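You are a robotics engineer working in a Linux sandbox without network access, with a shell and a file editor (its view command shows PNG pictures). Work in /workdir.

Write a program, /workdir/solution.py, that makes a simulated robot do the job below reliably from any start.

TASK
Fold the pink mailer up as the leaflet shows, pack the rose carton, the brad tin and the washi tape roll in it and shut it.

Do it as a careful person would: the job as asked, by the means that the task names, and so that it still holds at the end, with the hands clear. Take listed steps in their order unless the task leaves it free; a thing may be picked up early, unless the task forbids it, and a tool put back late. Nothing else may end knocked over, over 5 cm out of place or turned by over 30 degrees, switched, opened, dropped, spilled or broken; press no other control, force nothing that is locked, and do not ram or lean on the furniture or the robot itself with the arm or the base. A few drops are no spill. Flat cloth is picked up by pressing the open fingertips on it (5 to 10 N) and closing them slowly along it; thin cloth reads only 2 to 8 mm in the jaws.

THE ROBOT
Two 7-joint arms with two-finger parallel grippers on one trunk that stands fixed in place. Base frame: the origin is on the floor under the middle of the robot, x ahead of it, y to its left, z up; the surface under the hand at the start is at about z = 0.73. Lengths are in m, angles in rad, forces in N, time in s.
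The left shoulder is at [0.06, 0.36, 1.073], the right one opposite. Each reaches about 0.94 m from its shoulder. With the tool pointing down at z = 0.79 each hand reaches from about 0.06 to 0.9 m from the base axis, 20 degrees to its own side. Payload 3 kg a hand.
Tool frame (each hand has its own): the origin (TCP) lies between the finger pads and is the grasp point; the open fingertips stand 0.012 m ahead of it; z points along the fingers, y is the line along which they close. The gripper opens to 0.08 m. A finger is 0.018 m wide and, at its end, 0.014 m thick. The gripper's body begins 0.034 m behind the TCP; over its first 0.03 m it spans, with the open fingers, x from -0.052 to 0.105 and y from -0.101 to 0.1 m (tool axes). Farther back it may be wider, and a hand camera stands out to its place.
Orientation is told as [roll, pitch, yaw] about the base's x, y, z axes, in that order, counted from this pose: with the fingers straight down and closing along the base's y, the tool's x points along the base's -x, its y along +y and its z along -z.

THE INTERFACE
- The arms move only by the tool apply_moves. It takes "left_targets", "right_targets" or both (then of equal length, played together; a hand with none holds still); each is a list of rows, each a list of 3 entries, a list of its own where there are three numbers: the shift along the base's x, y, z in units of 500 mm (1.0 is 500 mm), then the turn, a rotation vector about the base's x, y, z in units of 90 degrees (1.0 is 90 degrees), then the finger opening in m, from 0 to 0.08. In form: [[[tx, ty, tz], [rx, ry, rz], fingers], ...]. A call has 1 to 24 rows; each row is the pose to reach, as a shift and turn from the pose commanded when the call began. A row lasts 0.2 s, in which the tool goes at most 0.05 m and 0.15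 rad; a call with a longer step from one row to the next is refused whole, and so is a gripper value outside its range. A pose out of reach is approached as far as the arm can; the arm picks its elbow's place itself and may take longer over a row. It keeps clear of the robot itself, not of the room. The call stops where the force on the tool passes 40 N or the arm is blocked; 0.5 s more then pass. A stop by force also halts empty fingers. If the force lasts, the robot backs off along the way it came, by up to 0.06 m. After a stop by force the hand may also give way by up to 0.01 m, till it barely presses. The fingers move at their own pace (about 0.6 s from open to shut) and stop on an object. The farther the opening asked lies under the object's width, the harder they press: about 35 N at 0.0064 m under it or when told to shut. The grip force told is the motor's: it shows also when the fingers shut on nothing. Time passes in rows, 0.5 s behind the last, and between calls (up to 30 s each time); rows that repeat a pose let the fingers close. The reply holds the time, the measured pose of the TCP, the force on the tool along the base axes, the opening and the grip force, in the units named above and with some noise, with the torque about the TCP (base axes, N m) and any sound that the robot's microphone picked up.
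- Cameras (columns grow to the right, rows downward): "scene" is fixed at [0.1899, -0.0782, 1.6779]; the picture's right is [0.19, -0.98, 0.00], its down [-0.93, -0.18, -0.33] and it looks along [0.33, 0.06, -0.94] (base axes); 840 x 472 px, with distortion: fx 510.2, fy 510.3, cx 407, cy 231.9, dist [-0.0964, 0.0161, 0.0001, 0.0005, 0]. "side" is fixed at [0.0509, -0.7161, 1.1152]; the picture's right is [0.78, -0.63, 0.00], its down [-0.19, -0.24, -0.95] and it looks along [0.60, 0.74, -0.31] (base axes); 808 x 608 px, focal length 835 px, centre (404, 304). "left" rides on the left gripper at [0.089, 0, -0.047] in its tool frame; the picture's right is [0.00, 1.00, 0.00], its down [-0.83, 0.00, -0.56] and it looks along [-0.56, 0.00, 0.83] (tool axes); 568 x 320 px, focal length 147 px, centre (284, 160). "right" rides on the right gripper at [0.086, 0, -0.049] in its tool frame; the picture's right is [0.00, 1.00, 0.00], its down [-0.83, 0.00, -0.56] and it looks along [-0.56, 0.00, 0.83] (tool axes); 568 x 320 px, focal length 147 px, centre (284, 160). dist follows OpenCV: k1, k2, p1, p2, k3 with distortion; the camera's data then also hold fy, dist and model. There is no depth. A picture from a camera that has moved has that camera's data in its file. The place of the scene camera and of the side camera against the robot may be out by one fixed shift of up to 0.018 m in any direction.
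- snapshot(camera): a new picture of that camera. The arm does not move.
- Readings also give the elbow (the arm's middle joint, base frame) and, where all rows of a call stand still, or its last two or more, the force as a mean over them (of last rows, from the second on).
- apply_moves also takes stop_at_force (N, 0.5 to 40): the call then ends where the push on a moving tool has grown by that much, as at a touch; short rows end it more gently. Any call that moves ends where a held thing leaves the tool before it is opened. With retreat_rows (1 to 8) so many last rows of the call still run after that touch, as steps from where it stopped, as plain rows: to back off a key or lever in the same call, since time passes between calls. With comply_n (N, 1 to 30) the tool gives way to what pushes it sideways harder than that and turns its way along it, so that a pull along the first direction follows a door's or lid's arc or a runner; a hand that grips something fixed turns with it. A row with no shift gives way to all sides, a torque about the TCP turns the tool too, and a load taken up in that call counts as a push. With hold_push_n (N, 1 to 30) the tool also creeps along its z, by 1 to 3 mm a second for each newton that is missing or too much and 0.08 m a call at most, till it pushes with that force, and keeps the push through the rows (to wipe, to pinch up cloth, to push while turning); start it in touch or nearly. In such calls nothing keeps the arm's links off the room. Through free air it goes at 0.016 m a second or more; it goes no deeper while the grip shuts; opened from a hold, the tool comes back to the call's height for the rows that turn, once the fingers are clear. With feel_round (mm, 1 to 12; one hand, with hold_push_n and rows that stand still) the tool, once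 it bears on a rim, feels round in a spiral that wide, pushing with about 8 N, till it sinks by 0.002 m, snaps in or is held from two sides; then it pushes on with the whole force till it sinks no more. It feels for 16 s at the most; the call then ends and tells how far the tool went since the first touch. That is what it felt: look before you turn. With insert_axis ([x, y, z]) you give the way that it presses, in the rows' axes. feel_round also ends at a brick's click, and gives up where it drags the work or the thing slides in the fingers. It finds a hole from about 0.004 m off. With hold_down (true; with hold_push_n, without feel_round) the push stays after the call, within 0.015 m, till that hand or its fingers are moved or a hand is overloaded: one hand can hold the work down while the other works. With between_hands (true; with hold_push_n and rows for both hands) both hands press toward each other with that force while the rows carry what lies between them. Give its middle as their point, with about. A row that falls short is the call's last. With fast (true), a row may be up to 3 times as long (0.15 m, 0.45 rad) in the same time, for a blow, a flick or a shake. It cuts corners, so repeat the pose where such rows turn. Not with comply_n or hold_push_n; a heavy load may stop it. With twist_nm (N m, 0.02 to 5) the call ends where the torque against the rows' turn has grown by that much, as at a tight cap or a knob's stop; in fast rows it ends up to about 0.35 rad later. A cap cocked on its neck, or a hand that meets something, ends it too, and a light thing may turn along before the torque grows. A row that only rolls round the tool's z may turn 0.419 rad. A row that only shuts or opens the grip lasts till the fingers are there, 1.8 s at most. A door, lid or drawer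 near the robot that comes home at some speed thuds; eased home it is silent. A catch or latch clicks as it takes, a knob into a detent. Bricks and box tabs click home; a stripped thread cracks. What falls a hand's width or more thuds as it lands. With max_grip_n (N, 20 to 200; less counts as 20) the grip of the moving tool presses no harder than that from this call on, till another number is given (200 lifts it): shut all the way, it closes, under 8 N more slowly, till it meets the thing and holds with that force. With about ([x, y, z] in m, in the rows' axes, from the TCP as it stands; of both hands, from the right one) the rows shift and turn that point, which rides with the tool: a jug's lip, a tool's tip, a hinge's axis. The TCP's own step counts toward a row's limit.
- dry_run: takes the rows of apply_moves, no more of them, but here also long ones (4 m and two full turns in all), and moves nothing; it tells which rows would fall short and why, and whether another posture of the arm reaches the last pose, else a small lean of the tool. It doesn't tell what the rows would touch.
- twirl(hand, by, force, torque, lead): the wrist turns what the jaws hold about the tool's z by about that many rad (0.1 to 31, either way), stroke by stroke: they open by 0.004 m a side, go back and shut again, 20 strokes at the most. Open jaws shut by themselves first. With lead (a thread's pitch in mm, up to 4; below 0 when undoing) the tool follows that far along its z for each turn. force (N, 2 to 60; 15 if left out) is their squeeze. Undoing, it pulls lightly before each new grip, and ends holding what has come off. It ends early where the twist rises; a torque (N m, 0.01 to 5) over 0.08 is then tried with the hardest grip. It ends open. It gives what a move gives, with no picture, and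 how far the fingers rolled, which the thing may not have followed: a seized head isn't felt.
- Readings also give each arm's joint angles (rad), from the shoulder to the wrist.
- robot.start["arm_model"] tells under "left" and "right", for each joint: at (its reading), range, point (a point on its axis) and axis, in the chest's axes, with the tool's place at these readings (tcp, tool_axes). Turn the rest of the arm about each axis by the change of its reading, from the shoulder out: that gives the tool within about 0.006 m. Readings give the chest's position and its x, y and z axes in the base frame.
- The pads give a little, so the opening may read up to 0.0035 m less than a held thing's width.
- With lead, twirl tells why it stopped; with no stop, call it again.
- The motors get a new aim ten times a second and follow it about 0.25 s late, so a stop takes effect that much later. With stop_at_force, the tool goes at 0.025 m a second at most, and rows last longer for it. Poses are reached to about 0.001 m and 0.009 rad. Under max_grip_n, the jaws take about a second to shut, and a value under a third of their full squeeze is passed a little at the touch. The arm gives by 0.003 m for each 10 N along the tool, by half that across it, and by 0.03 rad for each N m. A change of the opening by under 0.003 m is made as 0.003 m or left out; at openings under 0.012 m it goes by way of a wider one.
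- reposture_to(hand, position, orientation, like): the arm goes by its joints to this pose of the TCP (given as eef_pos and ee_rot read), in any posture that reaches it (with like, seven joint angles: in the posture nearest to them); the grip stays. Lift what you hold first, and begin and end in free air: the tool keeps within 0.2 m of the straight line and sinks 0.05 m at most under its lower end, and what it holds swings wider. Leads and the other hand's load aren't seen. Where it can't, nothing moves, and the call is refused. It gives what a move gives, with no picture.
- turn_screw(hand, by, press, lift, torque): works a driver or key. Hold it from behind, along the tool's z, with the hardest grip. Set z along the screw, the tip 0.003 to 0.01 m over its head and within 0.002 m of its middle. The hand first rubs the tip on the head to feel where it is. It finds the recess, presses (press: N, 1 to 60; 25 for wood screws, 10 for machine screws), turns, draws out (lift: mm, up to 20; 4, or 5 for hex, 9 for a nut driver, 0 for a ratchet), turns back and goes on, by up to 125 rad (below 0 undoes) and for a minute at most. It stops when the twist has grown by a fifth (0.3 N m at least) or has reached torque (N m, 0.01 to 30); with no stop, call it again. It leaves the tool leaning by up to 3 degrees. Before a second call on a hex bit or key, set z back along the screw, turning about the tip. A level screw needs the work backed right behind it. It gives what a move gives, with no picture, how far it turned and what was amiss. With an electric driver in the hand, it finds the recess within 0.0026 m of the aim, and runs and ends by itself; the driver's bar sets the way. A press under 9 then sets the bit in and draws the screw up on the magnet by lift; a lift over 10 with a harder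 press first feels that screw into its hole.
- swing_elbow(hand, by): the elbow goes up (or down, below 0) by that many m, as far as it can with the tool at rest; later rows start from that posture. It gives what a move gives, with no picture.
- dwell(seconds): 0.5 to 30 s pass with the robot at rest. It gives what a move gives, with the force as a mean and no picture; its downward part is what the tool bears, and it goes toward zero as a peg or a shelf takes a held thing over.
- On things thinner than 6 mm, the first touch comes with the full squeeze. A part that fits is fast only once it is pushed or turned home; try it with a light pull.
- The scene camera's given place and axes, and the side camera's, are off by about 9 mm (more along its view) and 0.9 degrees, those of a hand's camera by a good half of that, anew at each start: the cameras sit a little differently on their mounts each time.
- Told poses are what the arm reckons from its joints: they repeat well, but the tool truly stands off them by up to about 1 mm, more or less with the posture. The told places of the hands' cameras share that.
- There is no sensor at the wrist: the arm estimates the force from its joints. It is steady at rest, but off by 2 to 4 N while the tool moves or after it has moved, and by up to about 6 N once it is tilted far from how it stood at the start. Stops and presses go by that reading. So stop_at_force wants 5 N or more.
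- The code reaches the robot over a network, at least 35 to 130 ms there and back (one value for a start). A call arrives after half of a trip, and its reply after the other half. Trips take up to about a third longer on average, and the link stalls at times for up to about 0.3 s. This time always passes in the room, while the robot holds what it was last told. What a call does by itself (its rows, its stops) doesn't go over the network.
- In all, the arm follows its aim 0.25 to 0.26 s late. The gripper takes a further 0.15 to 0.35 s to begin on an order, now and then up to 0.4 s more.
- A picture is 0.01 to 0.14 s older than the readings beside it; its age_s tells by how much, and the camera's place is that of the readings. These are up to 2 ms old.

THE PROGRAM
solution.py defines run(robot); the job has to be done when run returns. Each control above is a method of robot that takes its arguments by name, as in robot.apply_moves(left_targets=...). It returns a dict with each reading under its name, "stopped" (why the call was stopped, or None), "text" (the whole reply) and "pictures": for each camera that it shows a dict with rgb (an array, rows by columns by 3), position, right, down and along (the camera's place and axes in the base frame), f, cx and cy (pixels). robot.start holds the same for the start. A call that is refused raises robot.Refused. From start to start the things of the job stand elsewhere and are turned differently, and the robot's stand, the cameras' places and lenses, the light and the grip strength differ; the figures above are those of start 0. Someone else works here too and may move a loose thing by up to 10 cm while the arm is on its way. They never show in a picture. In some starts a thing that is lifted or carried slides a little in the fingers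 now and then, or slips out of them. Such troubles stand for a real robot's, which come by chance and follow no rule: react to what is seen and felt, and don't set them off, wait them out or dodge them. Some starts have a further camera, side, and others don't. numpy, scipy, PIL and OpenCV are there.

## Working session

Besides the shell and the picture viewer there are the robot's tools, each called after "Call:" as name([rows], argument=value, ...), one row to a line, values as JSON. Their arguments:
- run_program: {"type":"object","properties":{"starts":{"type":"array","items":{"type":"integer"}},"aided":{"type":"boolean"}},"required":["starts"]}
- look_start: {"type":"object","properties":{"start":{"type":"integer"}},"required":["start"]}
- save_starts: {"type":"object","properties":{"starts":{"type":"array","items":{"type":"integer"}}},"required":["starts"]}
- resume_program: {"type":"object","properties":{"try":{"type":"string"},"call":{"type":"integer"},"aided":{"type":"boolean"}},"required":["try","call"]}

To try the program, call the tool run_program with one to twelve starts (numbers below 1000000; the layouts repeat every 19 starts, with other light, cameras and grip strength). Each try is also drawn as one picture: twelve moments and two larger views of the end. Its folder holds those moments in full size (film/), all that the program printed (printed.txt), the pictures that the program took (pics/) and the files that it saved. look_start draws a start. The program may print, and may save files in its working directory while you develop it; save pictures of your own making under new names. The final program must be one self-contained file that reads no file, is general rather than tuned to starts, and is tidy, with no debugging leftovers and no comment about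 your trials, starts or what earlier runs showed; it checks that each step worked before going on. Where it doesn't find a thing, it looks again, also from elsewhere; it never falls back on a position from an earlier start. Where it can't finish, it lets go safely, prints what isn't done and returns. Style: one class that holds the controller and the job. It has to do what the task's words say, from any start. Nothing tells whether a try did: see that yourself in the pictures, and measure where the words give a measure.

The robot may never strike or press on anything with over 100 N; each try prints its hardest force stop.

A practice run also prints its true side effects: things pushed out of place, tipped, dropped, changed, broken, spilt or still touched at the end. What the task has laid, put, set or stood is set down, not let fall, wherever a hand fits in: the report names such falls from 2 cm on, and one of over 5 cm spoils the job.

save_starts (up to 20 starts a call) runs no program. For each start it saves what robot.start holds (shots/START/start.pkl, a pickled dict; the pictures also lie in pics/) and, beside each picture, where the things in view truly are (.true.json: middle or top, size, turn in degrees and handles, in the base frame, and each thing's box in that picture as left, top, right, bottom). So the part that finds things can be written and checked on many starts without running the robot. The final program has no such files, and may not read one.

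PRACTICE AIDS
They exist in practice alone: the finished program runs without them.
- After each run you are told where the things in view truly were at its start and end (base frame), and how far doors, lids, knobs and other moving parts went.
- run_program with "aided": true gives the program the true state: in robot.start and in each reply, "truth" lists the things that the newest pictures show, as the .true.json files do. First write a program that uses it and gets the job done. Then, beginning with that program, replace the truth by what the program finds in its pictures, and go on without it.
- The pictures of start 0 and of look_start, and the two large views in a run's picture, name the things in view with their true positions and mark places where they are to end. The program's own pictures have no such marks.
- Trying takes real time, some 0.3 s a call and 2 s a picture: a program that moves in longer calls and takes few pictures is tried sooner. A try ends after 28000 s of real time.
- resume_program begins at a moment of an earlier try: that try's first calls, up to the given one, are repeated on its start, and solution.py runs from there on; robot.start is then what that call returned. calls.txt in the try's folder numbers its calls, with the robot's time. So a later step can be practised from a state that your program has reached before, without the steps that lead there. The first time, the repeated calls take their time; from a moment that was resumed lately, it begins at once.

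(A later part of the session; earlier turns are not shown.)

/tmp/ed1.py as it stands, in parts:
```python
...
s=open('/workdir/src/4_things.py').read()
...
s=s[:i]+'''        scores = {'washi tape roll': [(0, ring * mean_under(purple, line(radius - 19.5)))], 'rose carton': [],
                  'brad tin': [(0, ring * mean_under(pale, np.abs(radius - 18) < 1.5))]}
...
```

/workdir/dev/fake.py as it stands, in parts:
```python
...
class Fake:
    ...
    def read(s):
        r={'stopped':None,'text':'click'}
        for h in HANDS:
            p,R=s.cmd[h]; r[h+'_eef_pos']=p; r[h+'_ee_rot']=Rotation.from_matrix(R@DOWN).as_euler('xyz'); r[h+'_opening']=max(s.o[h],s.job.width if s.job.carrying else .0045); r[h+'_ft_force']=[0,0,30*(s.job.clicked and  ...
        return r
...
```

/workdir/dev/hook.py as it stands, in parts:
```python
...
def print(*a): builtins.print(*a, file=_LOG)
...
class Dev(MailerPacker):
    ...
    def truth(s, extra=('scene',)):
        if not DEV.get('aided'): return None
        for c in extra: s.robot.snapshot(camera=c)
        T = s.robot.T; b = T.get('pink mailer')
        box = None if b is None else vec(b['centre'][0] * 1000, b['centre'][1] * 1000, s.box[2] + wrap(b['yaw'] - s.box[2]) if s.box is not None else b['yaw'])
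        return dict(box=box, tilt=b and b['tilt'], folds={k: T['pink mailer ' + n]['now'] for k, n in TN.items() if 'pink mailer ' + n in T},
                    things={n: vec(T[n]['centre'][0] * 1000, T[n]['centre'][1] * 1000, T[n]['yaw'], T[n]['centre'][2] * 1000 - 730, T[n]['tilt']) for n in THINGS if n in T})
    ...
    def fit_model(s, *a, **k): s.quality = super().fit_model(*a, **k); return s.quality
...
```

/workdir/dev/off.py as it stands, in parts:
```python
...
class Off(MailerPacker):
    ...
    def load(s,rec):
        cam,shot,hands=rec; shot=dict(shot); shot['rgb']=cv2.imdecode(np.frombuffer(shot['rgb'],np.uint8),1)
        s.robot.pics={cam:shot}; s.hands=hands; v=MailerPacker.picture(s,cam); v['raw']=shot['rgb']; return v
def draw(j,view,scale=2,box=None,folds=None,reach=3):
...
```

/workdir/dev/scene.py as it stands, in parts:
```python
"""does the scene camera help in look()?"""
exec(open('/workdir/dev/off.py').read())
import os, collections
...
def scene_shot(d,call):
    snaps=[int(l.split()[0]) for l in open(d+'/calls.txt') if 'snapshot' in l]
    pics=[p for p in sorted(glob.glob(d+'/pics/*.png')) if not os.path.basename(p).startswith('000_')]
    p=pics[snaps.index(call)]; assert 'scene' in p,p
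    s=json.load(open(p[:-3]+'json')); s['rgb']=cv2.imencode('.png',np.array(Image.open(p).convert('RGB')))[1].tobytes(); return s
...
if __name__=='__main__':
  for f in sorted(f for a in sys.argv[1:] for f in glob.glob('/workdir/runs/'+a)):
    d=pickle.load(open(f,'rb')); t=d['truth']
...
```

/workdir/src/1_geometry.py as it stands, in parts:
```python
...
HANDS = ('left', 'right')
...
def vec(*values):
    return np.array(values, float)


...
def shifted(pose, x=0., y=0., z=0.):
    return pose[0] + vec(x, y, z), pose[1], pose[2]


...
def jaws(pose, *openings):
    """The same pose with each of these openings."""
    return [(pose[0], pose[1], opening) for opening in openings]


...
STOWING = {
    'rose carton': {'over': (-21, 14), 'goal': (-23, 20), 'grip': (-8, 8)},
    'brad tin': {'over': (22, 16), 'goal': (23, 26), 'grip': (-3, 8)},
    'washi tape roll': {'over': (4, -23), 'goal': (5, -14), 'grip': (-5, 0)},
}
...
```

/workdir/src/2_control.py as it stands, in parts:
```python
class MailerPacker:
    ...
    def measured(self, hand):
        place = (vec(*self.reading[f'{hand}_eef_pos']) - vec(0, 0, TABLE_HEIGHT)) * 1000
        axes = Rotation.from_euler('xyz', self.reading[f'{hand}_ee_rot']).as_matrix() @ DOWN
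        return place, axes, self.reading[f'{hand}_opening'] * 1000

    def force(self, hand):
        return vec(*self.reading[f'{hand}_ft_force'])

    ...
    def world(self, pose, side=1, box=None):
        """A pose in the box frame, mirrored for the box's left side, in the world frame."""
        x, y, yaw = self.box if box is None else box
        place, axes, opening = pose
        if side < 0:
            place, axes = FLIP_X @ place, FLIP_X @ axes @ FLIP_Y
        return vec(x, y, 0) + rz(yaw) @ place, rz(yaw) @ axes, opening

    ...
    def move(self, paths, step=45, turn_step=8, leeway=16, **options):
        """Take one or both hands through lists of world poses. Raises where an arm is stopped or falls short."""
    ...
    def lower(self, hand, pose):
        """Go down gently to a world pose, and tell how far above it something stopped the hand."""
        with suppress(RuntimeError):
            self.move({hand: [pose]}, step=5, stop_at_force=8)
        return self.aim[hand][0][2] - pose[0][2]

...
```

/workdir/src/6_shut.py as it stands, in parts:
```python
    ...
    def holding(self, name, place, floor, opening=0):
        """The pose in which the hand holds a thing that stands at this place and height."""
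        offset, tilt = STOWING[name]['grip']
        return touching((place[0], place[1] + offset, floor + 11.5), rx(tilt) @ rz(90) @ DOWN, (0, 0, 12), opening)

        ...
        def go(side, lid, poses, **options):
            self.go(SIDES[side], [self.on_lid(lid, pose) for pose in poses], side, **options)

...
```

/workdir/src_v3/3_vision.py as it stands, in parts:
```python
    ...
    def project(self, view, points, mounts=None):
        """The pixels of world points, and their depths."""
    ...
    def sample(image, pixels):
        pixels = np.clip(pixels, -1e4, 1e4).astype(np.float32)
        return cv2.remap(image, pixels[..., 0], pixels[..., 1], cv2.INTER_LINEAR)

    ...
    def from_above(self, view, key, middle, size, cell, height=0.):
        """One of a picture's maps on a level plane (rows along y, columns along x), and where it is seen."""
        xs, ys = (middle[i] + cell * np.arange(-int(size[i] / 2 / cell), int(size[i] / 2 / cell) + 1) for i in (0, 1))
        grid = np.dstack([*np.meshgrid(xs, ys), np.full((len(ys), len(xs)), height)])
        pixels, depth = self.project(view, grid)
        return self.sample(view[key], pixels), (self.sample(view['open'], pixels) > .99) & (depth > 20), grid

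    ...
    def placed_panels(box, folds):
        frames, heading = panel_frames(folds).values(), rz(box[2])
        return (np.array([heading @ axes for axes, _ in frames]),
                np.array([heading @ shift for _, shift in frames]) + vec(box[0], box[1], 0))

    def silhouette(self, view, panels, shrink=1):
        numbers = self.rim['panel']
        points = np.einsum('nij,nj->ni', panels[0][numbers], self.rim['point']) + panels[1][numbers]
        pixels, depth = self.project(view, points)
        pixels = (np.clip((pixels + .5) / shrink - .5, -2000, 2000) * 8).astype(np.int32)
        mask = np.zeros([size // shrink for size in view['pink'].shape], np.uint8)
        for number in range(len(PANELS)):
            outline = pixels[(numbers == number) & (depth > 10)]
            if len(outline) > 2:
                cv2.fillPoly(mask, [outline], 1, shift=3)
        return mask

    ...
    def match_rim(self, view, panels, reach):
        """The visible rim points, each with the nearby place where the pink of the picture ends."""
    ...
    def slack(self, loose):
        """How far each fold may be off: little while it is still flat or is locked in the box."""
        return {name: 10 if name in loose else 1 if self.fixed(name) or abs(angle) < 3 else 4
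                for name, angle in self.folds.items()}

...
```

```bash
cd /workdir; cat > dev/bias2.py <<'E'
exec(open('/workdir/dev/off.py').read())
from scipy.optimize import least_squares
import os
for D in sys.argv[1:]:
  M=[]; j=Off()
  for f in sorted(glob.glob('/workdir/runs/'+D+'/[lf][oi]*.pkl'))[:26]:
    d=pickle.load(open(f,'rb')); t=d['truth']
    if not t or t['box'] is None or t['tilt'] or ('after' in d and np.abs(d['after'][0]-t['box']).max()>5): continue
    j.mounts=d['mounts']; j.box=t['box'].copy(); j.box[2]=(d['after'][0] if 'after' in d else d['box'])[2]; j.folds={**(d['after'][1] if 'after' in d else {k:0 for k in j.folds}),**t['folds']}
    for r in d['shots']:
        if r[0]=='scene': continue
        v=j.load(r); P=j.placed_panels(j.box,j.folds); rim=j.match_rim(v,P,3)
        if rim is None: continue
        n=j.rim['panel'][rim['index']]; pts=np.einsum('nij,nj->ni',P[0][n],rim['local'])+P[1][n]; k=rim['matched']&(rim['weight']==1)
        M.append((dict(camera=v['camera'],place=v['place'],axes=v['axes'],focal=v['focal'],middle=v['middle'],lens=None),pts[k],rim['found'][k],rim['normal'][k],n[k],rim['index'][k],d.get('caller','find')))
  def res(x,mode):
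    m={'left':x[:6],'right':x[6:12]}; out=[]
    for v,p,f,nn,*_ in M:
        i=HANDS.index(v['camera']); v=dict(v)
        if mode>1: v['focal']=v['focal']*(1+x[14+i]/100)
        out.append(((f-j.project(v,p+(vec(0,0,x[16]) if mode>2 else 0),m)[0])*nn).sum(1)-(x[12+i] if mode else 0))
    return np.concatenate(out)
  x0=np.r_[j.mounts['left'],j.mounts['right'],0,0,0,0,0]; print(D,'self ',x0[:12].round(1).tolist())
  for mode in (0,1,2,3):
    r=least_squares(lambda x:res(x,mode),x0,loss='cauchy',f_scale=.5); e=(r.x-x0); print('   ',mode,e[:6].round(1).tolist(),e[6:12].round(1).tolist(),e[12:].round(2).tolist(),round(r.cost),len(r.fun))
E
time python3 dev/bias2.py 066_start21 066_start19 066_start20 066_start35 066_start37 066_start30
```

```text
066_start21 self  [0.1, 5.1, -0.1, 0.4, 0.2, -0.1, -4.2, -4.3, 9.9, -0.1, -0.3, 0.5]
    0 [-0.1, -1.2, -0.5, 0.2, -0.0, 0.1] [-0.5, -0.5, 0.2, 0.1, -0.0, -0.1] [0.0, 0.0, 0.0, 0.0, 0.0] 1230 12525
    1 [-0.3, -1.5, -1.1, 0.3, -0.1, 0.1] [-0.5, -1.0, -0.6, 0.2, -0.0, -0.1] [0.25, 0.29, 0.0, 0.0, 0.0] 1160 12525
    2 [-0.3, -1.5, -1.1, 0.3, -0.1, 0.1] [-0.4, -0.9, 0.2, 0.2, -0.0, -0.1] [0.26, 0.32, -0.01, -0.4, 0.0] 1158 12525
    3 [-0.2, -0.5, -2.0, 0.3, -0.0, 0.1] [-0.4, -0.1, -0.9, 0.2, -0.0, -0.1] [0.24, 0.32, 0.01, -0.29, 1.22] 1152 12525
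066_start19 self  [2.9, 3.8, 2.7, 0.4, 0.2, -0.2, -1.1, 3.4, -0.9, 0.1, 0.8, -0.2]
    0 [-0.3, -1.1, 0.1, 0.2, -0.1, 0.1] [-0.6, -1.8, -0.1, 0.2, 0.1, -0.1] [0.0, 0.0, 0.0, 0.0, 0.0] 1102 10947
    1 [-0.2, -1.2, -0.5, 0.3, -0.1, 0.0] [-0.5, -2.0, -0.6, 0.3, 0.1, -0.1] [0.25, 0.2, 0.0, 0.0, 0.0] 1065 10947
    2 [-0.3, -1.1, 0.1, 0.2, -0.1, 0.0] [-0.5, -1.9, -0.0, 0.3, 0.1, -0.1] [0.29, 0.24, -0.36, -0.34, 0.0] 1057 10947
    3 [-0.3, -0.1, -0.7, 0.2, -0.1, 0.0] [-0.6, -0.8, -0.7, 0.3, 0.1, -0.1] [0.29, 0.24, -0.43, -0.45, 1.37] 1052 10947
066_start20 self  [-3.4, 4.8, 5.4, -0.1, 0.4, -0.1, -3.5, -0.6, -3.9, 0.2, 0.2, -0.4]
    0 [0.1, -1.2, -0.1, 0.2, -0.1, 0.0] [-0.2, -1.2, -0.4, 0.1, 0.1, -0.1] [0.0, 0.0, 0.0, 0.0, 0.0] 1221 12880
    1 [0.0, -1.6, -0.9, 0.3, -0.1, 0.0] [-0.1, -1.4, -0.7, 0.2, 0.1, -0.0] [0.31, 0.15, 0.0, 0.0, 0.0] 1168 12880
    2 [0.1, -1.5, -0.5, 0.3, -0.1, 0.0] [-0.1, -1.4, -0.7, 0.2, 0.1, -0.0] [0.33, 0.15, -0.26, -0.0, 0.0] 1166 12880
    3 [0.2, -0.4, -1.0, 0.3, -0.1, 0.0] [-0.0, -0.3, -1.3, 0.1, 0.1, -0.0] [0.32, 0.15, -0.39, -0.14, 1.36] 1159 12880
066_start35 self  [-0.9, -1.5, -5.5, -0.4, 0.5, 0.2, 6.1, 0.6, -2.3, 0.2, -0.1, -0.3]
    0 [0.5, -2.1, -0.8, 0.4, 0.0, 0.1] [-0.5, -0.6, -0.2, 0.1, -0.1, -0.1] [0.0, 0.0, 0.0, 0.0, 0.0] 1294 12261
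    1 [0.3, -2.6, -1.8, 0.6, 0.0, 0.1] [-0.4, -0.9, -0.7, 0.1, -0.1, -0.1] [0.39, 0.17, 0.0, 0.0, 0.0] 1229 12261
    2 [0.3, -2.6, -1.2, 0.5, 0.0, 0.1] [-0.4, -0.8, -0.5, 0.1, -0.1, -0.1] [0.41, 0.17, -0.31, -0.09, 0.0] 1227 12261
    3 [0.4, -1.5, -2.0, 0.5, 0.0, 0.1] [-0.4, 0.1, -1.6, 0.1, -0.1, -0.1] [0.41, 0.17, -0.33, -0.04, 1.36] 1221 12261
066_start37 self  [0.8, 3.2, 7.8, -0.3, 0.2, -0.3, 2.4, 2.3, -1.2, -0.2, 0.2, -0.6]
    0 [0.2, -0.7, -0.2, 0.1, -0.1, 0.1] [-0.6, -0.2, -0.3, 0.1, 0.0, -0.0] [0.0, 0.0, 0.0, 0.0, 0.0] 1195 12982
    1 [0.0, -1.0, -0.8, 0.2, -0.1, 0.1] [-0.6, -0.5, -1.0, 0.2, 0.0, -0.0] [0.21, 0.27, 0.0, 0.0, 0.0] 1128 12982
    2 [0.1, -1.0, -0.4, 0.2, -0.1, 0.1] [-0.5, -0.5, -1.1, 0.2, 0.0, -0.0] [0.23, 0.26, -0.2, 0.05, 0.0] 1127 12982
    3 [0.0, -0.5, -0.8, 0.2, -0.1, 0.0] [-0.5, -0.1, -1.3, 0.2, 0.0, -0.0] [0.23, 0.26, -0.2, -0.0, 0.52] 1126 12982
066_start30 self  [-0.3, -0.1, 15.4, 0.2, 0.0, -0.2, -1.4, 3.1, -1.5, -0.3, -0.1, 0.2]
    0 [0.4, -1.5, -0.9, 0.2, 0.0, 0.1] [-0.7, -0.6, -0.2, 0.1, -0.1, -0.0] [0.0, 0.0, 0.0, 0.0, 0.0] 1253 12371
    1 [0.4, -1.7, -1.2, 0.2, 0.0, 0.1] [-0.7, -0.9, -0.8, 0.2, -0.1, 0.0] [0.16, 0.17, 0.0, 0.0, 0.0] 1227 12371
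    2 [0.3, -1.7, -1.0, 0.2, 0.0, 0.1] [-0.7, -0.9, -1.3, 0.2, -0.1, -0.0] [0.18, 0.15, -0.11, 0.24, 0.0] 1225 12371
    3 [0.5, -0.3, -1.6, 0.2, 0.0, 0.1] [-0.7, 0.3, -2.0, 0.2, -0.1, 0.0] [0.18, 0.15, -0.29, 0.11, 1.54] 1214 12371
real	0m19.883s
user	0m35.879s
sys	0m0.296s
```

```bash
cd /workdir; cat > dev/scene2.py <<'E'
"""python3 dev/scene2.py GLOB -> recalibrate and refit with edge bias / z offset / scene weight"""
sys_argv=__import__('sys').argv
exec(open('/workdir/dev/scene.py').read().split('E=collections')[0])
class V(Off):
    glow=0; dz=0; sw=1
    def camera_pose(s,view,mounts=None):
        p,a=super().camera_pose(view,mounts); return p-vec(0,0,s.dz),a
    def match_rim(s,view,panels,reach):
        r=super().match_rim(view,panels,reach)
        if r:
            r['found']=r['found']-s.glow*r['normal']
            if view['camera']=='scene': r['weight']=r['weight']*s.sw
        return r
VAR=[(0,0,0),(.25,0,0),(0,1.2,0),(.25,1.2,0),(.25,2,0),(.25,1.2,1),(.25,1.2,2)]
E=collections.defaultdict(list)
for D in sorted(glob.glob('/workdir/runs/'+sys_argv[1])):
    d=pickle.load(open(glob.glob(D+'/find_*.pkl')[0],'rb')); j=V(); W=[j.load(r) for r in d['shots'][-9:]]; cal=[]
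    for g,dz,sw in VAR:
        j=V(); j.glow,j.dz=g,dz; j.box=d['box'].copy(); j.mounts=d['mounts']; j.fit_model(W,{},tuple(j.mounts),(3,2,2)); cal.append(j.mounts)
    for f in sorted(glob.glob(D+'/look_*.pkl')):
        d=pickle.load(open(f,'rb')); t=d['truth']
        if not t or t['box'] is None or t['tilt']>1 or np.abs(d['after'][0]-t['box']).max()>6 or d['caller']=='recover': continue
        j=V(); H=[j.load(r) for r in d['shots']]
        try: S=j.load(('scene',scene_shot(D,d['call']),d['shots'][0][2]))
        except Exception: continue
        row=[]
        for (j.glow,j.dz,j.sw),j.mounts in zip(VAR,cal):
            j.box,j.folds=d['after'][0].copy(),dict(d['after'][1]); j.fit_model(H+[S]*(j.sw>0),j.slack(d['loose']),(),(3,2,2)); row.append((j.box-t['box'])[:2])
        z={h:d['shots'][0][2][h][0][2] for h in HANDS}; holder=min(z,key=z.get) if min(z.values())<170 else '-'
        E[d['caller'],holder].append(row); E['all',''].append(row)
print(VAR)
for k,v in sorted(E.items()):
    v=np.array(v); print('%-14s %-5s n=%3d'%(*k,len(v)),' | '.join('%4.1f %4.1f (%.1f)'%(*m,r) for m,r in zip(v.mean(0),np.sqrt((v**2).sum(2).mean(0)))))
E
time python3 dev/scene2.py '066_start*'
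```

```text
[(0, 0, 0), (0.25, 0, 0), (0, 1.2, 0), (0.25, 1.2, 0), (0.25, 2, 0), (0.25, 1.2, 1), (0.25, 1.2, 2)]
all                  n=236 -0.3 -0.0 (1.7) | -0.2  0.1 (1.4) | -0.4 -0.0 (1.6) | -0.2  0.1 (1.3) | -0.2  0.1 (1.3) | -0.1  0.2 (1.0) | -0.1  0.2 (1.0)
carry          left  n= 33 -0.2 -0.9 (1.6) |  0.1 -0.5 (1.3) | -0.3 -0.8 (1.4) |  0.0 -0.3 (1.2) | -0.0 -0.2 (1.2) | -0.0  0.2 (0.8) |  0.0  0.3 (0.7)
carry          right n= 24 -0.7  2.0 (2.6) | -0.5  1.6 (2.1) | -0.7  1.7 (2.4) | -0.5  1.5 (1.9) | -0.5  1.3 (1.8) | -0.2  1.0 (1.5) | -0.0  0.5 (1.2)
fold_ears      left  n=  6 -0.9 -0.1 (1.0) | -0.7  0.4 (0.9) | -0.9 -0.1 (1.0) | -0.7  0.3 (0.9) | -0.7  0.3 (0.9) | -0.7  0.3 (0.9) | -0.2  0.5 (0.8)
fold_ears      right n=  6 -0.9  1.5 (1.8) | -0.8  0.9 (1.3) | -0.9  1.3 (1.7) | -0.8  0.6 (1.2) | -0.8  0.5 (1.1) | -0.5  0.7 (1.1) | -0.2  0.5 (1.0)
fold_flaps     -     n=  1  0.0 -0.5 (0.5) |  0.3 -0.6 (0.7) |  0.0 -0.6 (0.6) |  0.3 -0.6 (0.7) |  0.3 -0.6 (0.6) |  1.1 -1.4 (1.8) |  1.3 -1.4 (2.0)
hold_front     left  n= 34 -0.4 -0.6 (1.5) | -0.2 -0.2 (1.3) | -0.4 -0.5 (1.4) | -0.2 -0.0 (1.3) | -0.2  0.0 (1.3) | -0.3  0.3 (1.0) | -0.3  0.3 (0.9)
hold_front     right n= 15 -0.5  1.3 (1.6) | -0.2  1.0 (1.3) | -0.6  1.2 (1.5) | -0.3  0.9 (1.2) | -0.4  0.8 (1.1) | -0.0  0.6 (0.9) |  0.1  0.5 (0.8)
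raise_back     -     n=  8 -0.3 -0.6 (1.3) | -0.2 -0.4 (1.4) | -0.3 -0.6 (1.3) | -0.2 -0.4 (1.4) | -0.2 -0.4 (1.4) | -0.3 -0.0 (1.0) | -0.3  0.1 (1.0)
raise_back     left  n= 23 -0.4 -1.4 (1.9) | -0.1 -1.0 (1.5) | -0.5 -1.4 (1.8) | -0.2 -0.9 (1.4) | -0.2 -0.9 (1.4) | -0.2 -0.5 (1.0) | -0.2 -0.2 (0.9)
raise_front    -     n=  9 -0.4 -0.2 (0.7) | -0.3 -0.3 (0.8) | -0.4 -0.2 (0.7) | -0.3 -0.3 (0.8) | -0.3 -0.3 (0.8) | -0.3 -0.2 (0.7) | -0.3 -0.1 (0.7)
raise_front    right n= 12 -0.4  0.9 (1.1) | -0.6  0.5 (0.9) | -0.2  0.9 (1.1) | -0.4  0.4 (0.8) | -0.3  0.4 (0.7) | -0.4  0.3 (0.7) | -0.4  0.3 (0.8)
raise_side     left  n=  6  0.1 -2.1 (2.5) |  0.5 -1.6 (2.1) |  0.1 -1.9 (2.2) |  0.4 -1.3 (1.9) |  0.4 -1.1 (1.7) |  0.2  0.4 (1.0) |  0.2  0.6 (1.0)
raise_side     right n=  6 -0.6  1.6 (1.8) | -0.4  1.0 (1.3) | -0.6  1.4 (1.6) | -0.4  0.7 (1.1) | -0.4  0.5 (0.9) | -0.3  0.8 (1.0) | -0.0  0.8 (1.0)
roll_side_in   -     n=  4 -0.2  0.7 (1.0) | -0.1  0.8 (1.1) | -0.2  0.7 (1.0) | -0.1  0.8 (1.1) | -0.1  0.8 (1.1) |  0.1  0.5 (1.0) |  0.3  0.3 (0.9)
roll_side_in   right n=  2 -0.7  1.7 (2.8) | -0.6  0.8 (2.4) | -0.7  1.4 (2.7) | -0.7  1.4 (1.9) | -0.7  1.2 (1.7) |  0.0  0.4 (1.6) | -0.1 -0.3 (1.4)
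set_down       left  n=  4  1.3  1.6 (2.1) |  0.9  1.7 (2.0) |  1.5  1.6 (2.2) |  1.1  1.7 (2.1) |  1.2  1.7 (2.1) |  1.1  1.4 (1.8) |  1.1  1.2 (1.7)
shut_lid       -     n=  1 -0.8 -1.8 (2.0) | -0.5 -3.0 (3.0) | -0.8 -1.8 (1.9) | -0.5 -3.0 (3.0) | -0.5 -2.9 (2.9) |  0.6 -2.8 (2.8) |  0.8 -2.4 (2.5)
shut_lid       left  n=  1 -1.3 -0.3 (1.3) | -1.2 -0.7 (1.4) | -1.1  1.5 (1.8) | -1.2  1.2 (1.7) | -1.1  2.4 (2.6) |  1.6  0.6 (1.7) |  1.7 -0.6 (1.8)
square_walls   left  n=  5 -0.0 -0.6 (0.7) |  0.1  0.0 (0.4) | -0.0 -0.5 (0.6) |  0.1  0.1 (0.4) |  0.1  0.1 (0.4) |  0.0  0.1 (0.4) | -0.0  0.1 (0.4)
square_walls   right n=  6  1.2 -1.4 (2.1) |  1.0 -0.8 (1.6) |  1.3 -1.4 (2.1) |  1.1 -1.0 (1.7) |  1.2 -1.1 (1.8) |  1.1 -0.9 (1.6) |  1.1 -0.9 (1.5)
turn_blank     -     n= 15 -0.4  0.1 (0.9) | -0.2 -0.0 (0.8) | -0.4  0.1 (0.9) | -0.2 -0.0 (0.8) | -0.2 -0.0 (0.8) | -0.3  0.0 (0.8) | -0.3  0.0 (0.8)
turn_blank     left  n=  7 -0.6 -0.2 (0.9) | -0.4 -0.1 (0.9) | -0.6 -0.2 (0.9) | -0.5 -0.1 (0.9) | -0.5 -0.1 (0.9) | -0.4 -0.0 (0.8) | -0.4  0.0 (0.8)
turn_blank     right n=  8 -0.1 -0.0 (0.8) | -0.0  0.0 (0.8) | -0.1 -0.0 (0.8) | -0.0  0.0 (0.8) | -0.1  0.1 (0.8) | -0.1  0.0 (0.8) | -0.1  0.0 (0.8)
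real	1m25.454s
user	1m34.063s
sys	0m0.240s
```

```bash
cd /workdir; cat runs/066_start31/log.txt | cut -c1-250; cat > /tmp/b.py <<'E'
exec(open('/workdir/dev/off.py').read())
d=pickle.load(open(glob.glob('/workdir/runs/066_start31/find_*.pkl')[0],'rb')); j=Off(); V=[j.load(r) for r in d['shots'][-9:]]; j.box=d['box']; j.mounts=d['mounts']
ims=[]
for v in V[:6]:
    im=draw(j,v,1); im=cv2.resize(im,(568,320)); p=cv2.resize(np.dstack([v['pink']*255]*3).astype(np.uint8),(568,320)); ims.append(np.hstack([im,p]))
cv2.imwrite('/workdir/v/a.png',np.vstack([ims[i] for i in (0,1,2,4)]))
E
python3 /tmp/b.py
```

```text
   #9 LIMIT right j4 0.07 [find_blank:1534 find_blank:642]
   #25 LIMIT right j4 0.11 [find_blank:1534 find_blank:642]
   #57 LIMIT right j4 0.11 [find_blank:1534 find_blank:642]
found [ 422.  -174.4 -113.8] q=0.64 3s [ 421. -175. -114.] {'left': [4.9, -0.3, -5.0, -0.2, -0.1, -0.2], 'right': [2.7, -1.9, 3.0, -0.6, 0.3, 0.4], 'scene': [9.9, -0.4, 29.7, -0.1, -0.3, 0.0]} None
Not done: the flat mailer was not found
```

View /workdir/v/a.png

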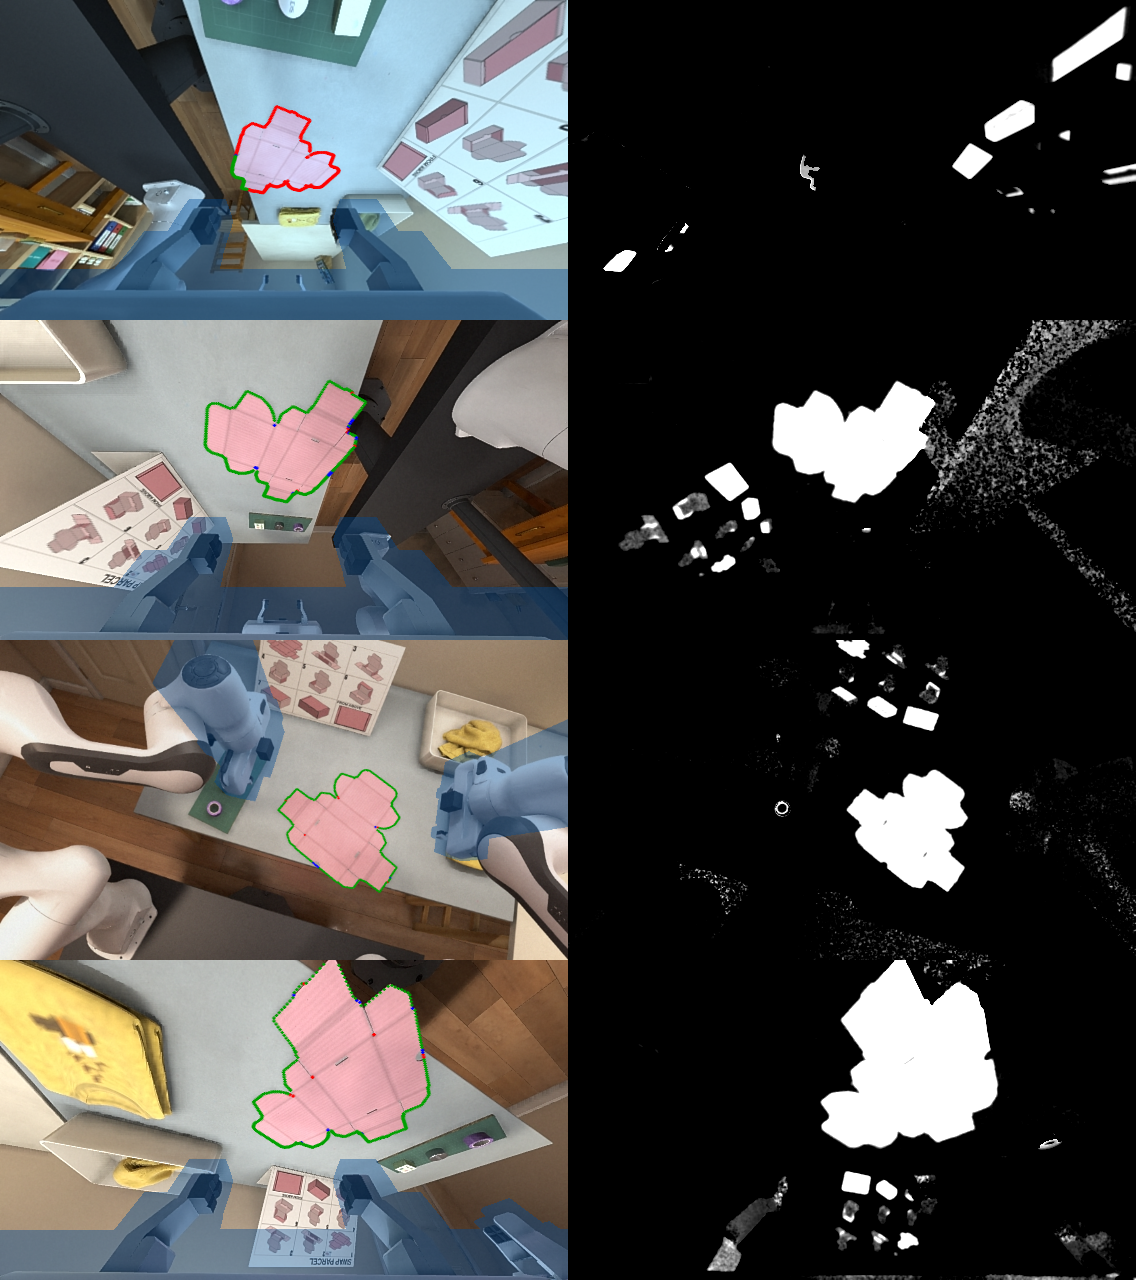

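```bash
cd /workdir; cat > /tmp/c.py <<'E'
exec(open('/workdir/dev/off.py').read())
def mode(v,mid,size):
    w,seen,g=j.from_above(v,'warm',mid,size,6); c=j.from_above(v,'cool',mid,size,6)[0]; L=j.from_above(v,'rgb',mid,size,6)[0].mean(2)
    k=seen&(L>60)
    H=cv2.GaussianBlur(np.histogram2d(w[k],c[k],81,[(-.405,.405)]*2)[0],(0,0),1.5); i=np.unravel_index(H.argmax(),H.shape); return (np.array(i)-40)*.01, np.median(L[k])
for D in sorted(glob.glob('/workdir/runs/06[256]_start*')):
    fs=sorted(glob.glob(D+'/find_*.pkl'))+sorted(glob.glob(D+'/look_*.pkl'))[:20:2]; R={}
    for f in fs:
        d=pickle.load(open(f,'rb')); j=Off(); j.mounts=d['mounts']
        if 'after' in d: j.box,j.folds=d['after']
        else: j.box=d['box']
        for r in d['shots'][-9:]:
            v=j.load(r); m=cv2.erode(j.silhouette(v,j.placed_panels(j.box,j.folds)),np.ones((5,5)))*v['open']>0
            P=j.placed_panels(j.box,j.folds); t=np.array([[x,y,0] for x in range(470,660,10) for y in range(-330,60,10)],float); px,dep=j.project(v,t); 
            ok=(j.sample(v['open'],px[None])[0]>.99)&(j.sample(cv2.dilate(j.silhouette(v,P),np.ones((9,9))),px[None])[0]==0)&(dep>20)
            if ok.sum()<50 or m.sum()<50: continue
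            tw=np.array([np.median(j.sample(v[k],px[None])[0][ok]) for k in('warm','cool')])
            R.setdefault(r[0],[]).append([*tw,np.median(v['warm'][m])-tw[0],np.median(v['cool'][m])-tw[1],np.median(v['rgb'][m][:,0])])
    print(D[-11:],' | '.join('%s T %5.2f %5.2f ±%.2f P %.2f %5.2f R%3.0f'%(c[0],*np.median(v,0)[:2],np.std(v,0)[:2].max(),*np.median(v,0)[2:4],np.max(v,0)[4]) for c,v in R.items()))
E
python3 /tmp/c.py
```

```text
/062_start0 l T  0.02 -0.05 ±0.05 P 0.32  0.05 R247 | r T -0.04 -0.04 ±0.00 P 0.33  0.05 R232 | s T  0.00 -0.07 ±0.00 P 0.31  0.05 R225
/062_start1 l T  0.02 -0.06 ±0.01 P 0.33  0.05 R253 | r T  0.01 -0.07 ±0.01 P 0.33  0.05 R225 | s T  0.06 -0.08 ±0.00 P 0.32  0.05 R214
062_start10 l T  0.02 -0.03 ±0.00 P 0.33  0.05 R226 | r T  0.02 -0.04 ±0.00 P 0.35  0.05 R202 | s T -0.02 -0.01 ±0.00 P 0.33  0.04 R203
062_start13 l T  0.01 -0.06 ±0.01 P 0.32  0.05 R233 | r T  0.02 -0.06 ±0.01 P 0.33  0.05 R233 | s T  0.02 -0.06 ±0.00 P 0.32  0.05 R210
062_start16 l T -0.03 -0.03 ±0.00 P 0.32  0.05 R230 | r T -0.02  0.01 ±0.00 P 0.33  0.05 R220 | s T -0.00 -0.01 ±0.00 P 0.32  0.04 R224
062_start17 l T  0.02 -0.06 ±0.00 P 0.23  0.05 R254 | r T -0.01 -0.06 ±0.00 P 0.32  0.05 R247 | s T  0.01 -0.06 ±0.00 P 0.22  0.05 R254
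/062_start2 l T -0.02 -0.05 ±0.02 P 0.33  0.05 R251 | r T  0.02 -0.07 ±0.02 P 0.34  0.05 R222 | s T -0.03 -0.06 ±0.00 P 0.33  0.05 R233
/062_start3 l T  0.02 -0.05 ±0.01 P 0.30  0.04 R238 | r T -0.02 -0.03 ±0.00 P 0.33  0.04 R210 | s T -0.00 -0.04 ±0.00 P 0.31  0.04 R221
/062_start4 l T  0.01 -0.06 ±0.00 P 0.32  0.04 R243 | r T  0.02 -0.06 ±0.00 P 0.33  0.05 R200 | s T -0.01 -0.05 ±0.00 P 0.32  0.05 R221
/062_start5 l T  0.07 -0.07 ±0.00 P 0.29  0.05 R254 | r T  0.03 -0.03 ±0.00 P 0.33  0.05 R216 | s T  0.04 -0.05 ±0.00 P 0.29  0.05 R253
/062_start7 l T  0.01 -0.05 ±0.00 P 0.29  0.05 R254 | r T -0.01 -0.05 ±0.01 P 0.33  0.05 R254 | s T -0.03 -0.03 ±0.00 P 0.28  0.05 R229
/062_start9 l T  0.01 -0.07 ±0.01 P 0.32  0.07 R236 | r T -0.02 -0.17 ±0.02 P 0.36  0.15 R227 | s T  0.01 -0.07 ±0.00 P 0.33  0.05 R229
065_start10 l T  0.02 -0.03 ±0.00 P 0.33  0.05 R226 | r T  0.02 -0.03 ±0.00 P 0.35  0.05 R202 | s T -0.02 -0.01 ±0.00 P 0.33  0.04 R203
065_start11 l T  0.03 -0.05 ±0.04 P 0.29  0.05 R254 | r T  0.05 -0.03 ±0.00 P 0.31  0.05 R253 | s T  0.01 -0.04 ±0.00 P 0.24  0.05 R225
065_start14 r T  0.04 -0.07 ±0.00 P 0.35  0.06 R205 | s T -0.02 -0.04 ±0.00 P 0.33  0.05 R192 | l T  0.05 -0.11 ±0.00 P 0.34  0.05 R218
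065_start16 l T -0.03 -0.03 ±0.01 P 0.32  0.05 R230 | r T -0.02  0.01 ±0.02 P 0.33  0.05 R222 | s T -0.00 -0.01 ±0.00 P 0.32  0.04 R224
065_start17 l T  0.02 -0.06 ±0.04 P 0.26  0.05 R254 | r T -0.01 -0.06 ±0.00 P 0.32  0.05 R247 | s T  0.01 -0.06 ±0.00 P 0.22  0.05 R254
/065_start4 l T  0.01 -0.06 ±0.04 P 0.33  0.05 R243 | r T  0.02 -0.05 ±0.00 P 0.33  0.05 R201 | s T -0.02 -0.05 ±0.00 P 0.32  0.05 R221
/065_start6 l T  0.04 -0.05 ±0.00 P 0.33  0.05 R232 | r T  0.03 -0.07 ±0.00 P 0.34  0.05 R207 | s T  0.03 -0.03 ±0.00 P 0.33  0.05 R217
/065_start7 l T  0.02 -0.05 ±0.00 P 0.27  0.05 R254 | r T -0.01 -0.05 ±0.00 P 0.32  0.05 R254 | s T -0.03 -0.03 ±0.00 P 0.28  0.05 R229
/065_start8 l T  0.02 -0.09 ±0.00 P 0.33  0.05 R252 | r T  0.02 -0.07 ±0.00 P 0.34  0.05 R223 | s T -0.02 -0.06 ±0.00 P 0.33  0.05 R223
/065_start9 l T  0.01 -0.07 ±0.05 P 0.33  0.06 R224 | r T  0.01 -0.16 ±0.04 P 0.35  0.13 R227 | s T  0.01 -0.07 ±0.00 P 0.33  0.05 R229
066_start19 l T  0.02 -0.07 ±0.06 P 0.28  0.05 R254 | r T -0.00 -0.05 ±0.01 P 0.32  0.05 R227 | s T  0.02 -0.07 ±0.00 P 0.28  0.05 R237
066_start20 l T -0.01 -0.06 ±0.00 P 0.32  0.05 R248 | r T  0.01 -0.09 ±0.00 P 0.32  0.05 R250 | s T  0.01 -0.06 ±0.00 P 0.28  0.05 R248
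066_start21 l T  0.01 -0.01 ±0.01 P 0.33  0.04 R224 | r T  0.03 -0.02 ±0.00 P 0.34  0.05 R212 | s T -0.02 -0.04 ±0.00 P 0.33  0.04 R210
066_start23 l T -0.00 -0.05 ±0.00 P 0.32  0.05 R234 | r T  0.00 -0.06 ±0.00 P 0.34  0.05 R238 | s T  0.00 -0.04 ±0.00 P 0.32  0.05 R212
066_start26 l T  0.00 -0.06 ±0.00 P 0.33  0.05 R214 | r T  0.01 -0.07 ±0.01 P 0.35  0.05 R214
066_start27 l T  0.00 -0.05 ±0.00 P 0.34  0.04 R243 | r T  0.00 -0.05 ±0.00 P 0.35  0.05 R208 | s T -0.03 -0.03 ±0.00 P 0.33  0.04 R192
066_start30 l T -0.04 -0.01 ±0.00 P 0.32  0.05 R243 | r T -0.02 -0.02 ±0.01 P 0.33  0.05 R190 | s T -0.00 -0.02 ±0.00 P 0.28  0.05 R248
066_start31 l T -0.23  0.11 ±0.01 P 0.30  0.04 R217 | r T -0.03 -0.01 ±0.00 P 0.32  0.05 R240 | s T  0.02 -0.03 ±0.00 P 0.29  0.04 R233
066_start35 l T -0.01 -0.04 ±0.02 P 0.24  0.05 R254 | r T  0.02 -0.07 ±0.01 P 0.33  0.05 R229 | s T  0.01 -0.08 ±0.00 P 0.26  0.04 R247
066_start37 l T -0.01 -0.04 ±0.00 P 0.33  0.05 R205 | r T -0.03 -0.04 ±0.00 P 0.33  0.05 R208 | s T  0.00 -0.06 ±0.00 P 0.32  0.05 R244
```

```bash
cd /workdir; awk '/== .*pack the rose/{f=1} f' runs/066_start19/log.txt | cut -c1-220 | head -24; cat > /tmp/b.py <<'E'
exec(open('/workdir/dev/off.py').read())
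fs=sorted(glob.glob('/workdir/runs/066_start19/spot_*.pkl'))[:3]+[f for f in sorted(glob.glob('/workdir/runs/066_start19/look_*.pkl')) if pickle.load(open(f,'rb'))['caller']=='set_down'][:1]
ims=[]
for f in fs:
    d=pickle.load(open(f,'rb')); j=Off(); j.mounts=d['mounts']; print(f[-13:],d['truth']['box'],d['truth']['things'],d.get('found'))
    for r in d['shots']:
        v=j.load(r); ims.append(v['raw'][...,::-1])
        if 'middle' in d and d['size']==200:
            a=j.from_above(v,'rgb',d['middle'],(200,200),.625,23)[0][:320,:320,::-1].astype(np.uint8); ims.append(cv2.copyMakeBorder(a,0,0,0,248,0))
ims=ims[:6]
cv2.imwrite('/workdir/v/a.png',np.vstack([np.hstack(ims[i:i+2]) for i in (0,2,4)]))
E
python3 /tmp/b.py
```

```text
== #375 t=538 pack the rose carton
  #380 spot 400 roll err[-0.4, 0.7, -0.0, 0.0] carton err[0.3, -0.7, -2.0, 0.5] tin err[-0.2, -0.4, -0.0, 0.0]
  #386 spot 280 tin err[-1.2, 2.3, -0.0, 0.0] carton err[1.1, 1.5, -2.0, 0.5]
  #395 t=560 set_down 0.1s q=0.82  [ 480. -194.  -90.]  moved [ 0.7 -4.4 -0.1] err [1.  2.4 0.1] |  | 
  #408 spot 200  MISSING ['rose carton']
  #413 spot 400 roll err[-0.0, 1.0, -0.0, 0.0] tin err[0.0, 0.1, -0.0, 0.0]
  #418 spot 400  MISSING ['rose carton']
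  #423 spot 400 roll err[-0.2, 0.1, -0.0, 0.0] MISSING ['rose carton', 'brad tin']
  #428 spot 400 roll err[0.2, 0.4, -0.0, 0.0] tin err[0.3, -0.3, -0.0, 0.0]
  #433 spot 400 
  #438 spot 400 roll err[-1.2, 1.7, -0.0, 0.0] tin err[-1.2, 0.3, -0.0, 0.0]
  #443 spot 400  MISSING ['rose carton']
  #448 spot 400  MISSING ['rose carton']
pack the rose carton: the rose carton was not found
   peek trouble #451 [-2.  14.6 -0.1] 0 fro 89.3 bac 89.3 lid -47.2 Ltop 89.1 RFear 89.4 RBear 89.4 Rout 89.4 Rtop 89.7 Rinn 89.5 [-9. 19. -0.] [  8. -18.   1.] l z252.7 o80.0 g0 r z200.6 o80.0 g0
  #460 t=639 recover 0.2s q=0.81  [ 479. -177.  -90.]  moved [-2.  14.6 -0.1] err [ 0.3  0.9 -0.4] |  | 
  #465 spot 400 roll err[-0.2, 0.8, -0.0, 0.0] tin err[-0.1, 0.1, -0.0, 0.0]
  #470 spot 400  MISSING ['rose carton']
  #475 spot 400 roll err[-0.3, -0.0, -0.0, 0.0] MISSING ['rose carton', 'brad tin']
  #480 spot 400 roll err[-0.4, 0.6, -0.0, 0.0] tin err[-0.1, -0.1, -0.0, 0.0]
  #485 spot 400 
  #490 spot 400 roll err[-2.3, 5.3, -0.0, 0.0] carton err[73.9, 331.4, -43.0, -6.5] MISSING ['brad tin']
  #496 spot 280 tin err[-0.2, 1.0, -0.0, 0.0] MISSING ['washi tape roll']
pack the rose carton: the rose carton is no longer where it was
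spot_0380.pkl [ 480. -194.  -90.] {'rose carton': array([551., 249.,  22.,  16.,   0.]), 'brad tin': array([576., 162.,  16.,  16.,   0.]), 'washi tape roll': array([600.,  75.,  16.,  16.,   0.])} {'washi tape roll': array([599.6,  75.7,   0. ,   6. ]), 'rose carton': array([551.3, 248.3,  20. ,   6. ]), 'brad tin': array([575.8, 161.6,   0. ,   6. ])}
spot_0386.pkl [ 480. -194.  -90.] {'rose carton': array([551., 249.,  22.,  16.,   0.]), 'brad tin': array([576., 162.,  16.,  16.,   0.]), 'washi tape roll': array([600.,  75.,  16.,  16.,   0.])} {'brad tin': array([574.8, 164.3,   0. ,   6. ]), 'rose carton': array([552.1, 250.5,  20. ,   6. ])}
spot_0408.pkl [ 479. -177.  -90.] {'rose carton': array([ 499., -166.,   -2.,   23.,   90.]), 'brad tin': array([576., 162.,  16.,  16.,   0.]), 'washi tape roll': array([600.,  75.,  16.,  16.,   0.])} {}
look_0395.pkl [ 480. -194.  -90.] {'rose carton': array([ 492., -169.,    1.,   88.,    3.]), 'brad tin': array([576., 162.,  16.,  16.,   0.]), 'washi tape roll': array([600.,  75.,  16.,  16.,   0.])} None
```

View /workdir/v/a.png

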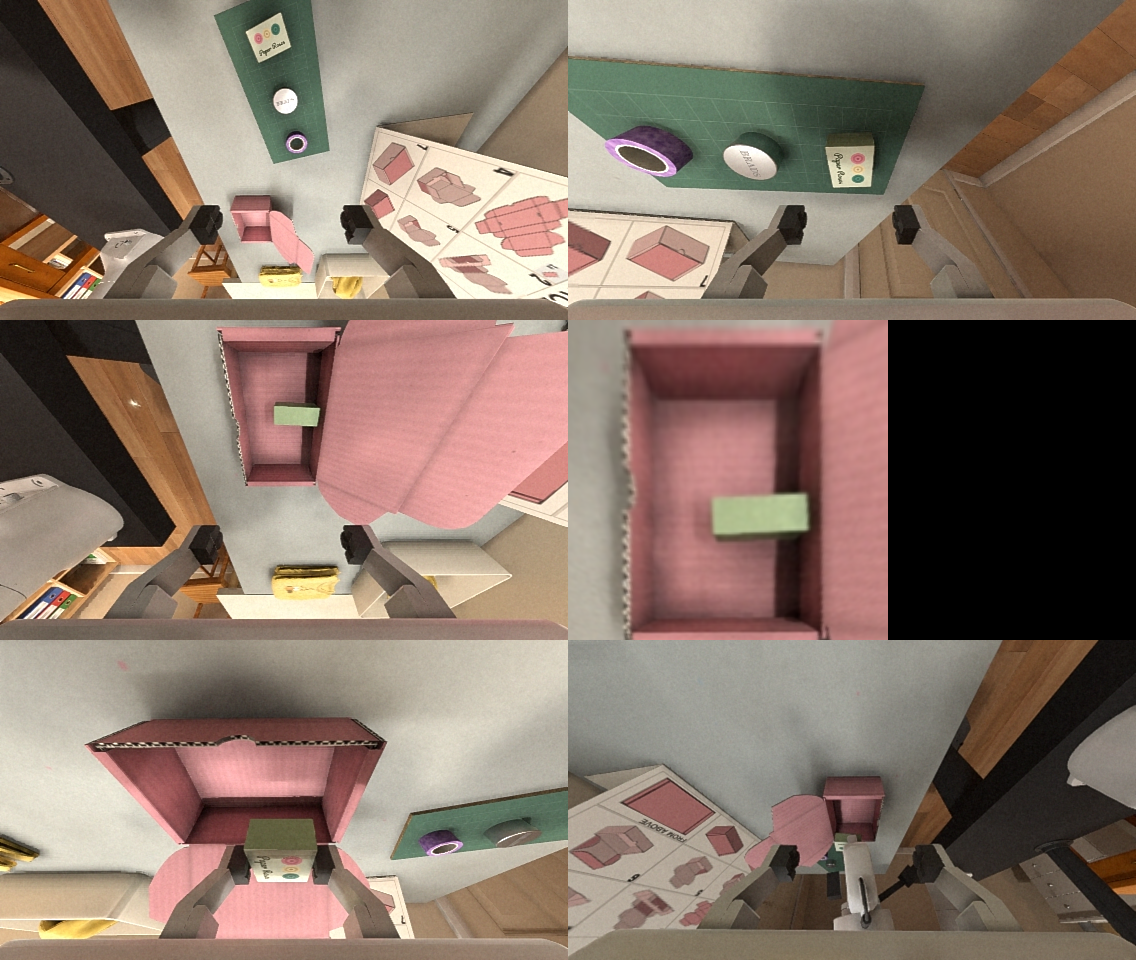

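```bash
cd /workdir; python3 - <<'E'
import pickle
d=pickle.load(open('runs/066_start19/look_0395.pkl','rb'))
open('dev/x2.py','w').write('''
def run(robot):
    s = Dev(robot); name = 'rose carton'; over, goal = STOWING[name]['over'], STOWING[name]['goal']
    s.box = vec(*%r); s.aim['left'] = s.world(s.holding(name, over, 78)); s.box = vec(*%r); s.laden = True
    def peek(tag):
        s.robot.T = {}; t = s.truth(('left', 'right', 'scene'))
        builtins.print(tag, t['box'], t['tilt'], t['things'].get(name), s.measured('left')[0], s.measured('left')[2], s.force('left'), s.reading['left_grasp_force'])
    s.go('left', [s.holding(name, over, floor) for floor in (78, 32)], step=20)
    high = s.lower('left', s.world(s.holding(name, over, 5)))
    s.go('left', [s.holding(name, place, high + floor) for place, floor in ((over, 5.5), (goal, 5), (goal, 3.7))], step=4)
    peek('slid'); s.laden = False
    loose = jaws(s.aim['left'], 44)[0]
    s.move({'left': [loose] * 3 + [shifted(loose, z=85)]}, step=20); peek('released')
    s.go('left', [s.holding(name, (22, 26), floor) for floor in (50, 3.5)], step=20); peek('down')
    s.go('left', [s.holding(name, (-4.5, 26), 3.5)], step=5); peek('pushed')
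    s.go('left', [s.holding(name, (6, 26), floor) for floor in (3.5, 90)], step=30); peek('up')
'''%(d['before'][0].tolist(),d['after'][0].tolist()))
E
python3 dev/b.py aided 'state=066_start19/state_0375*' extra=dev/x2.py; sed -n 394,406p runs/066_start19/calls.txt; sed -n 444,458p runs/066_start21/calls.txt; cat runs/066_start19/printed.txt | tail -5
```

```text
resume at 066_start19/state_0375_pack_the_rose_carton.pkl
394 560.6 s snapshot
395 560.9 s snapshot
396 562.5 s apply_moves
397 564.3 s apply_moves
398 565.7 s apply_moves
399 568.4 s apply_moves
400 570.2 s apply_moves
401 572.0 s apply_moves
402 573.5 s apply_moves
403 574.3 s apply_moves
404 577.5 s reposture_to
405 578.9 s apply_moves
406 579.0 s snapshot
444 601.5 s snapshot
445 601.6 s snapshot
446 601.7 s snapshot
447 603.2 s apply_moves
448 605.0 s apply_moves
449 606.4 s apply_moves
450 608.8 s apply_moves
451 610.7 s apply_moves
452 612.5 s apply_moves
453 613.9 s apply_moves
454 614.7 s apply_moves
455 617.4 s reposture_to
456 618.7 s apply_moves
457 618.8 s snapshot
458 619.3 s snapshot
Not done: could not pack the rose carton
```

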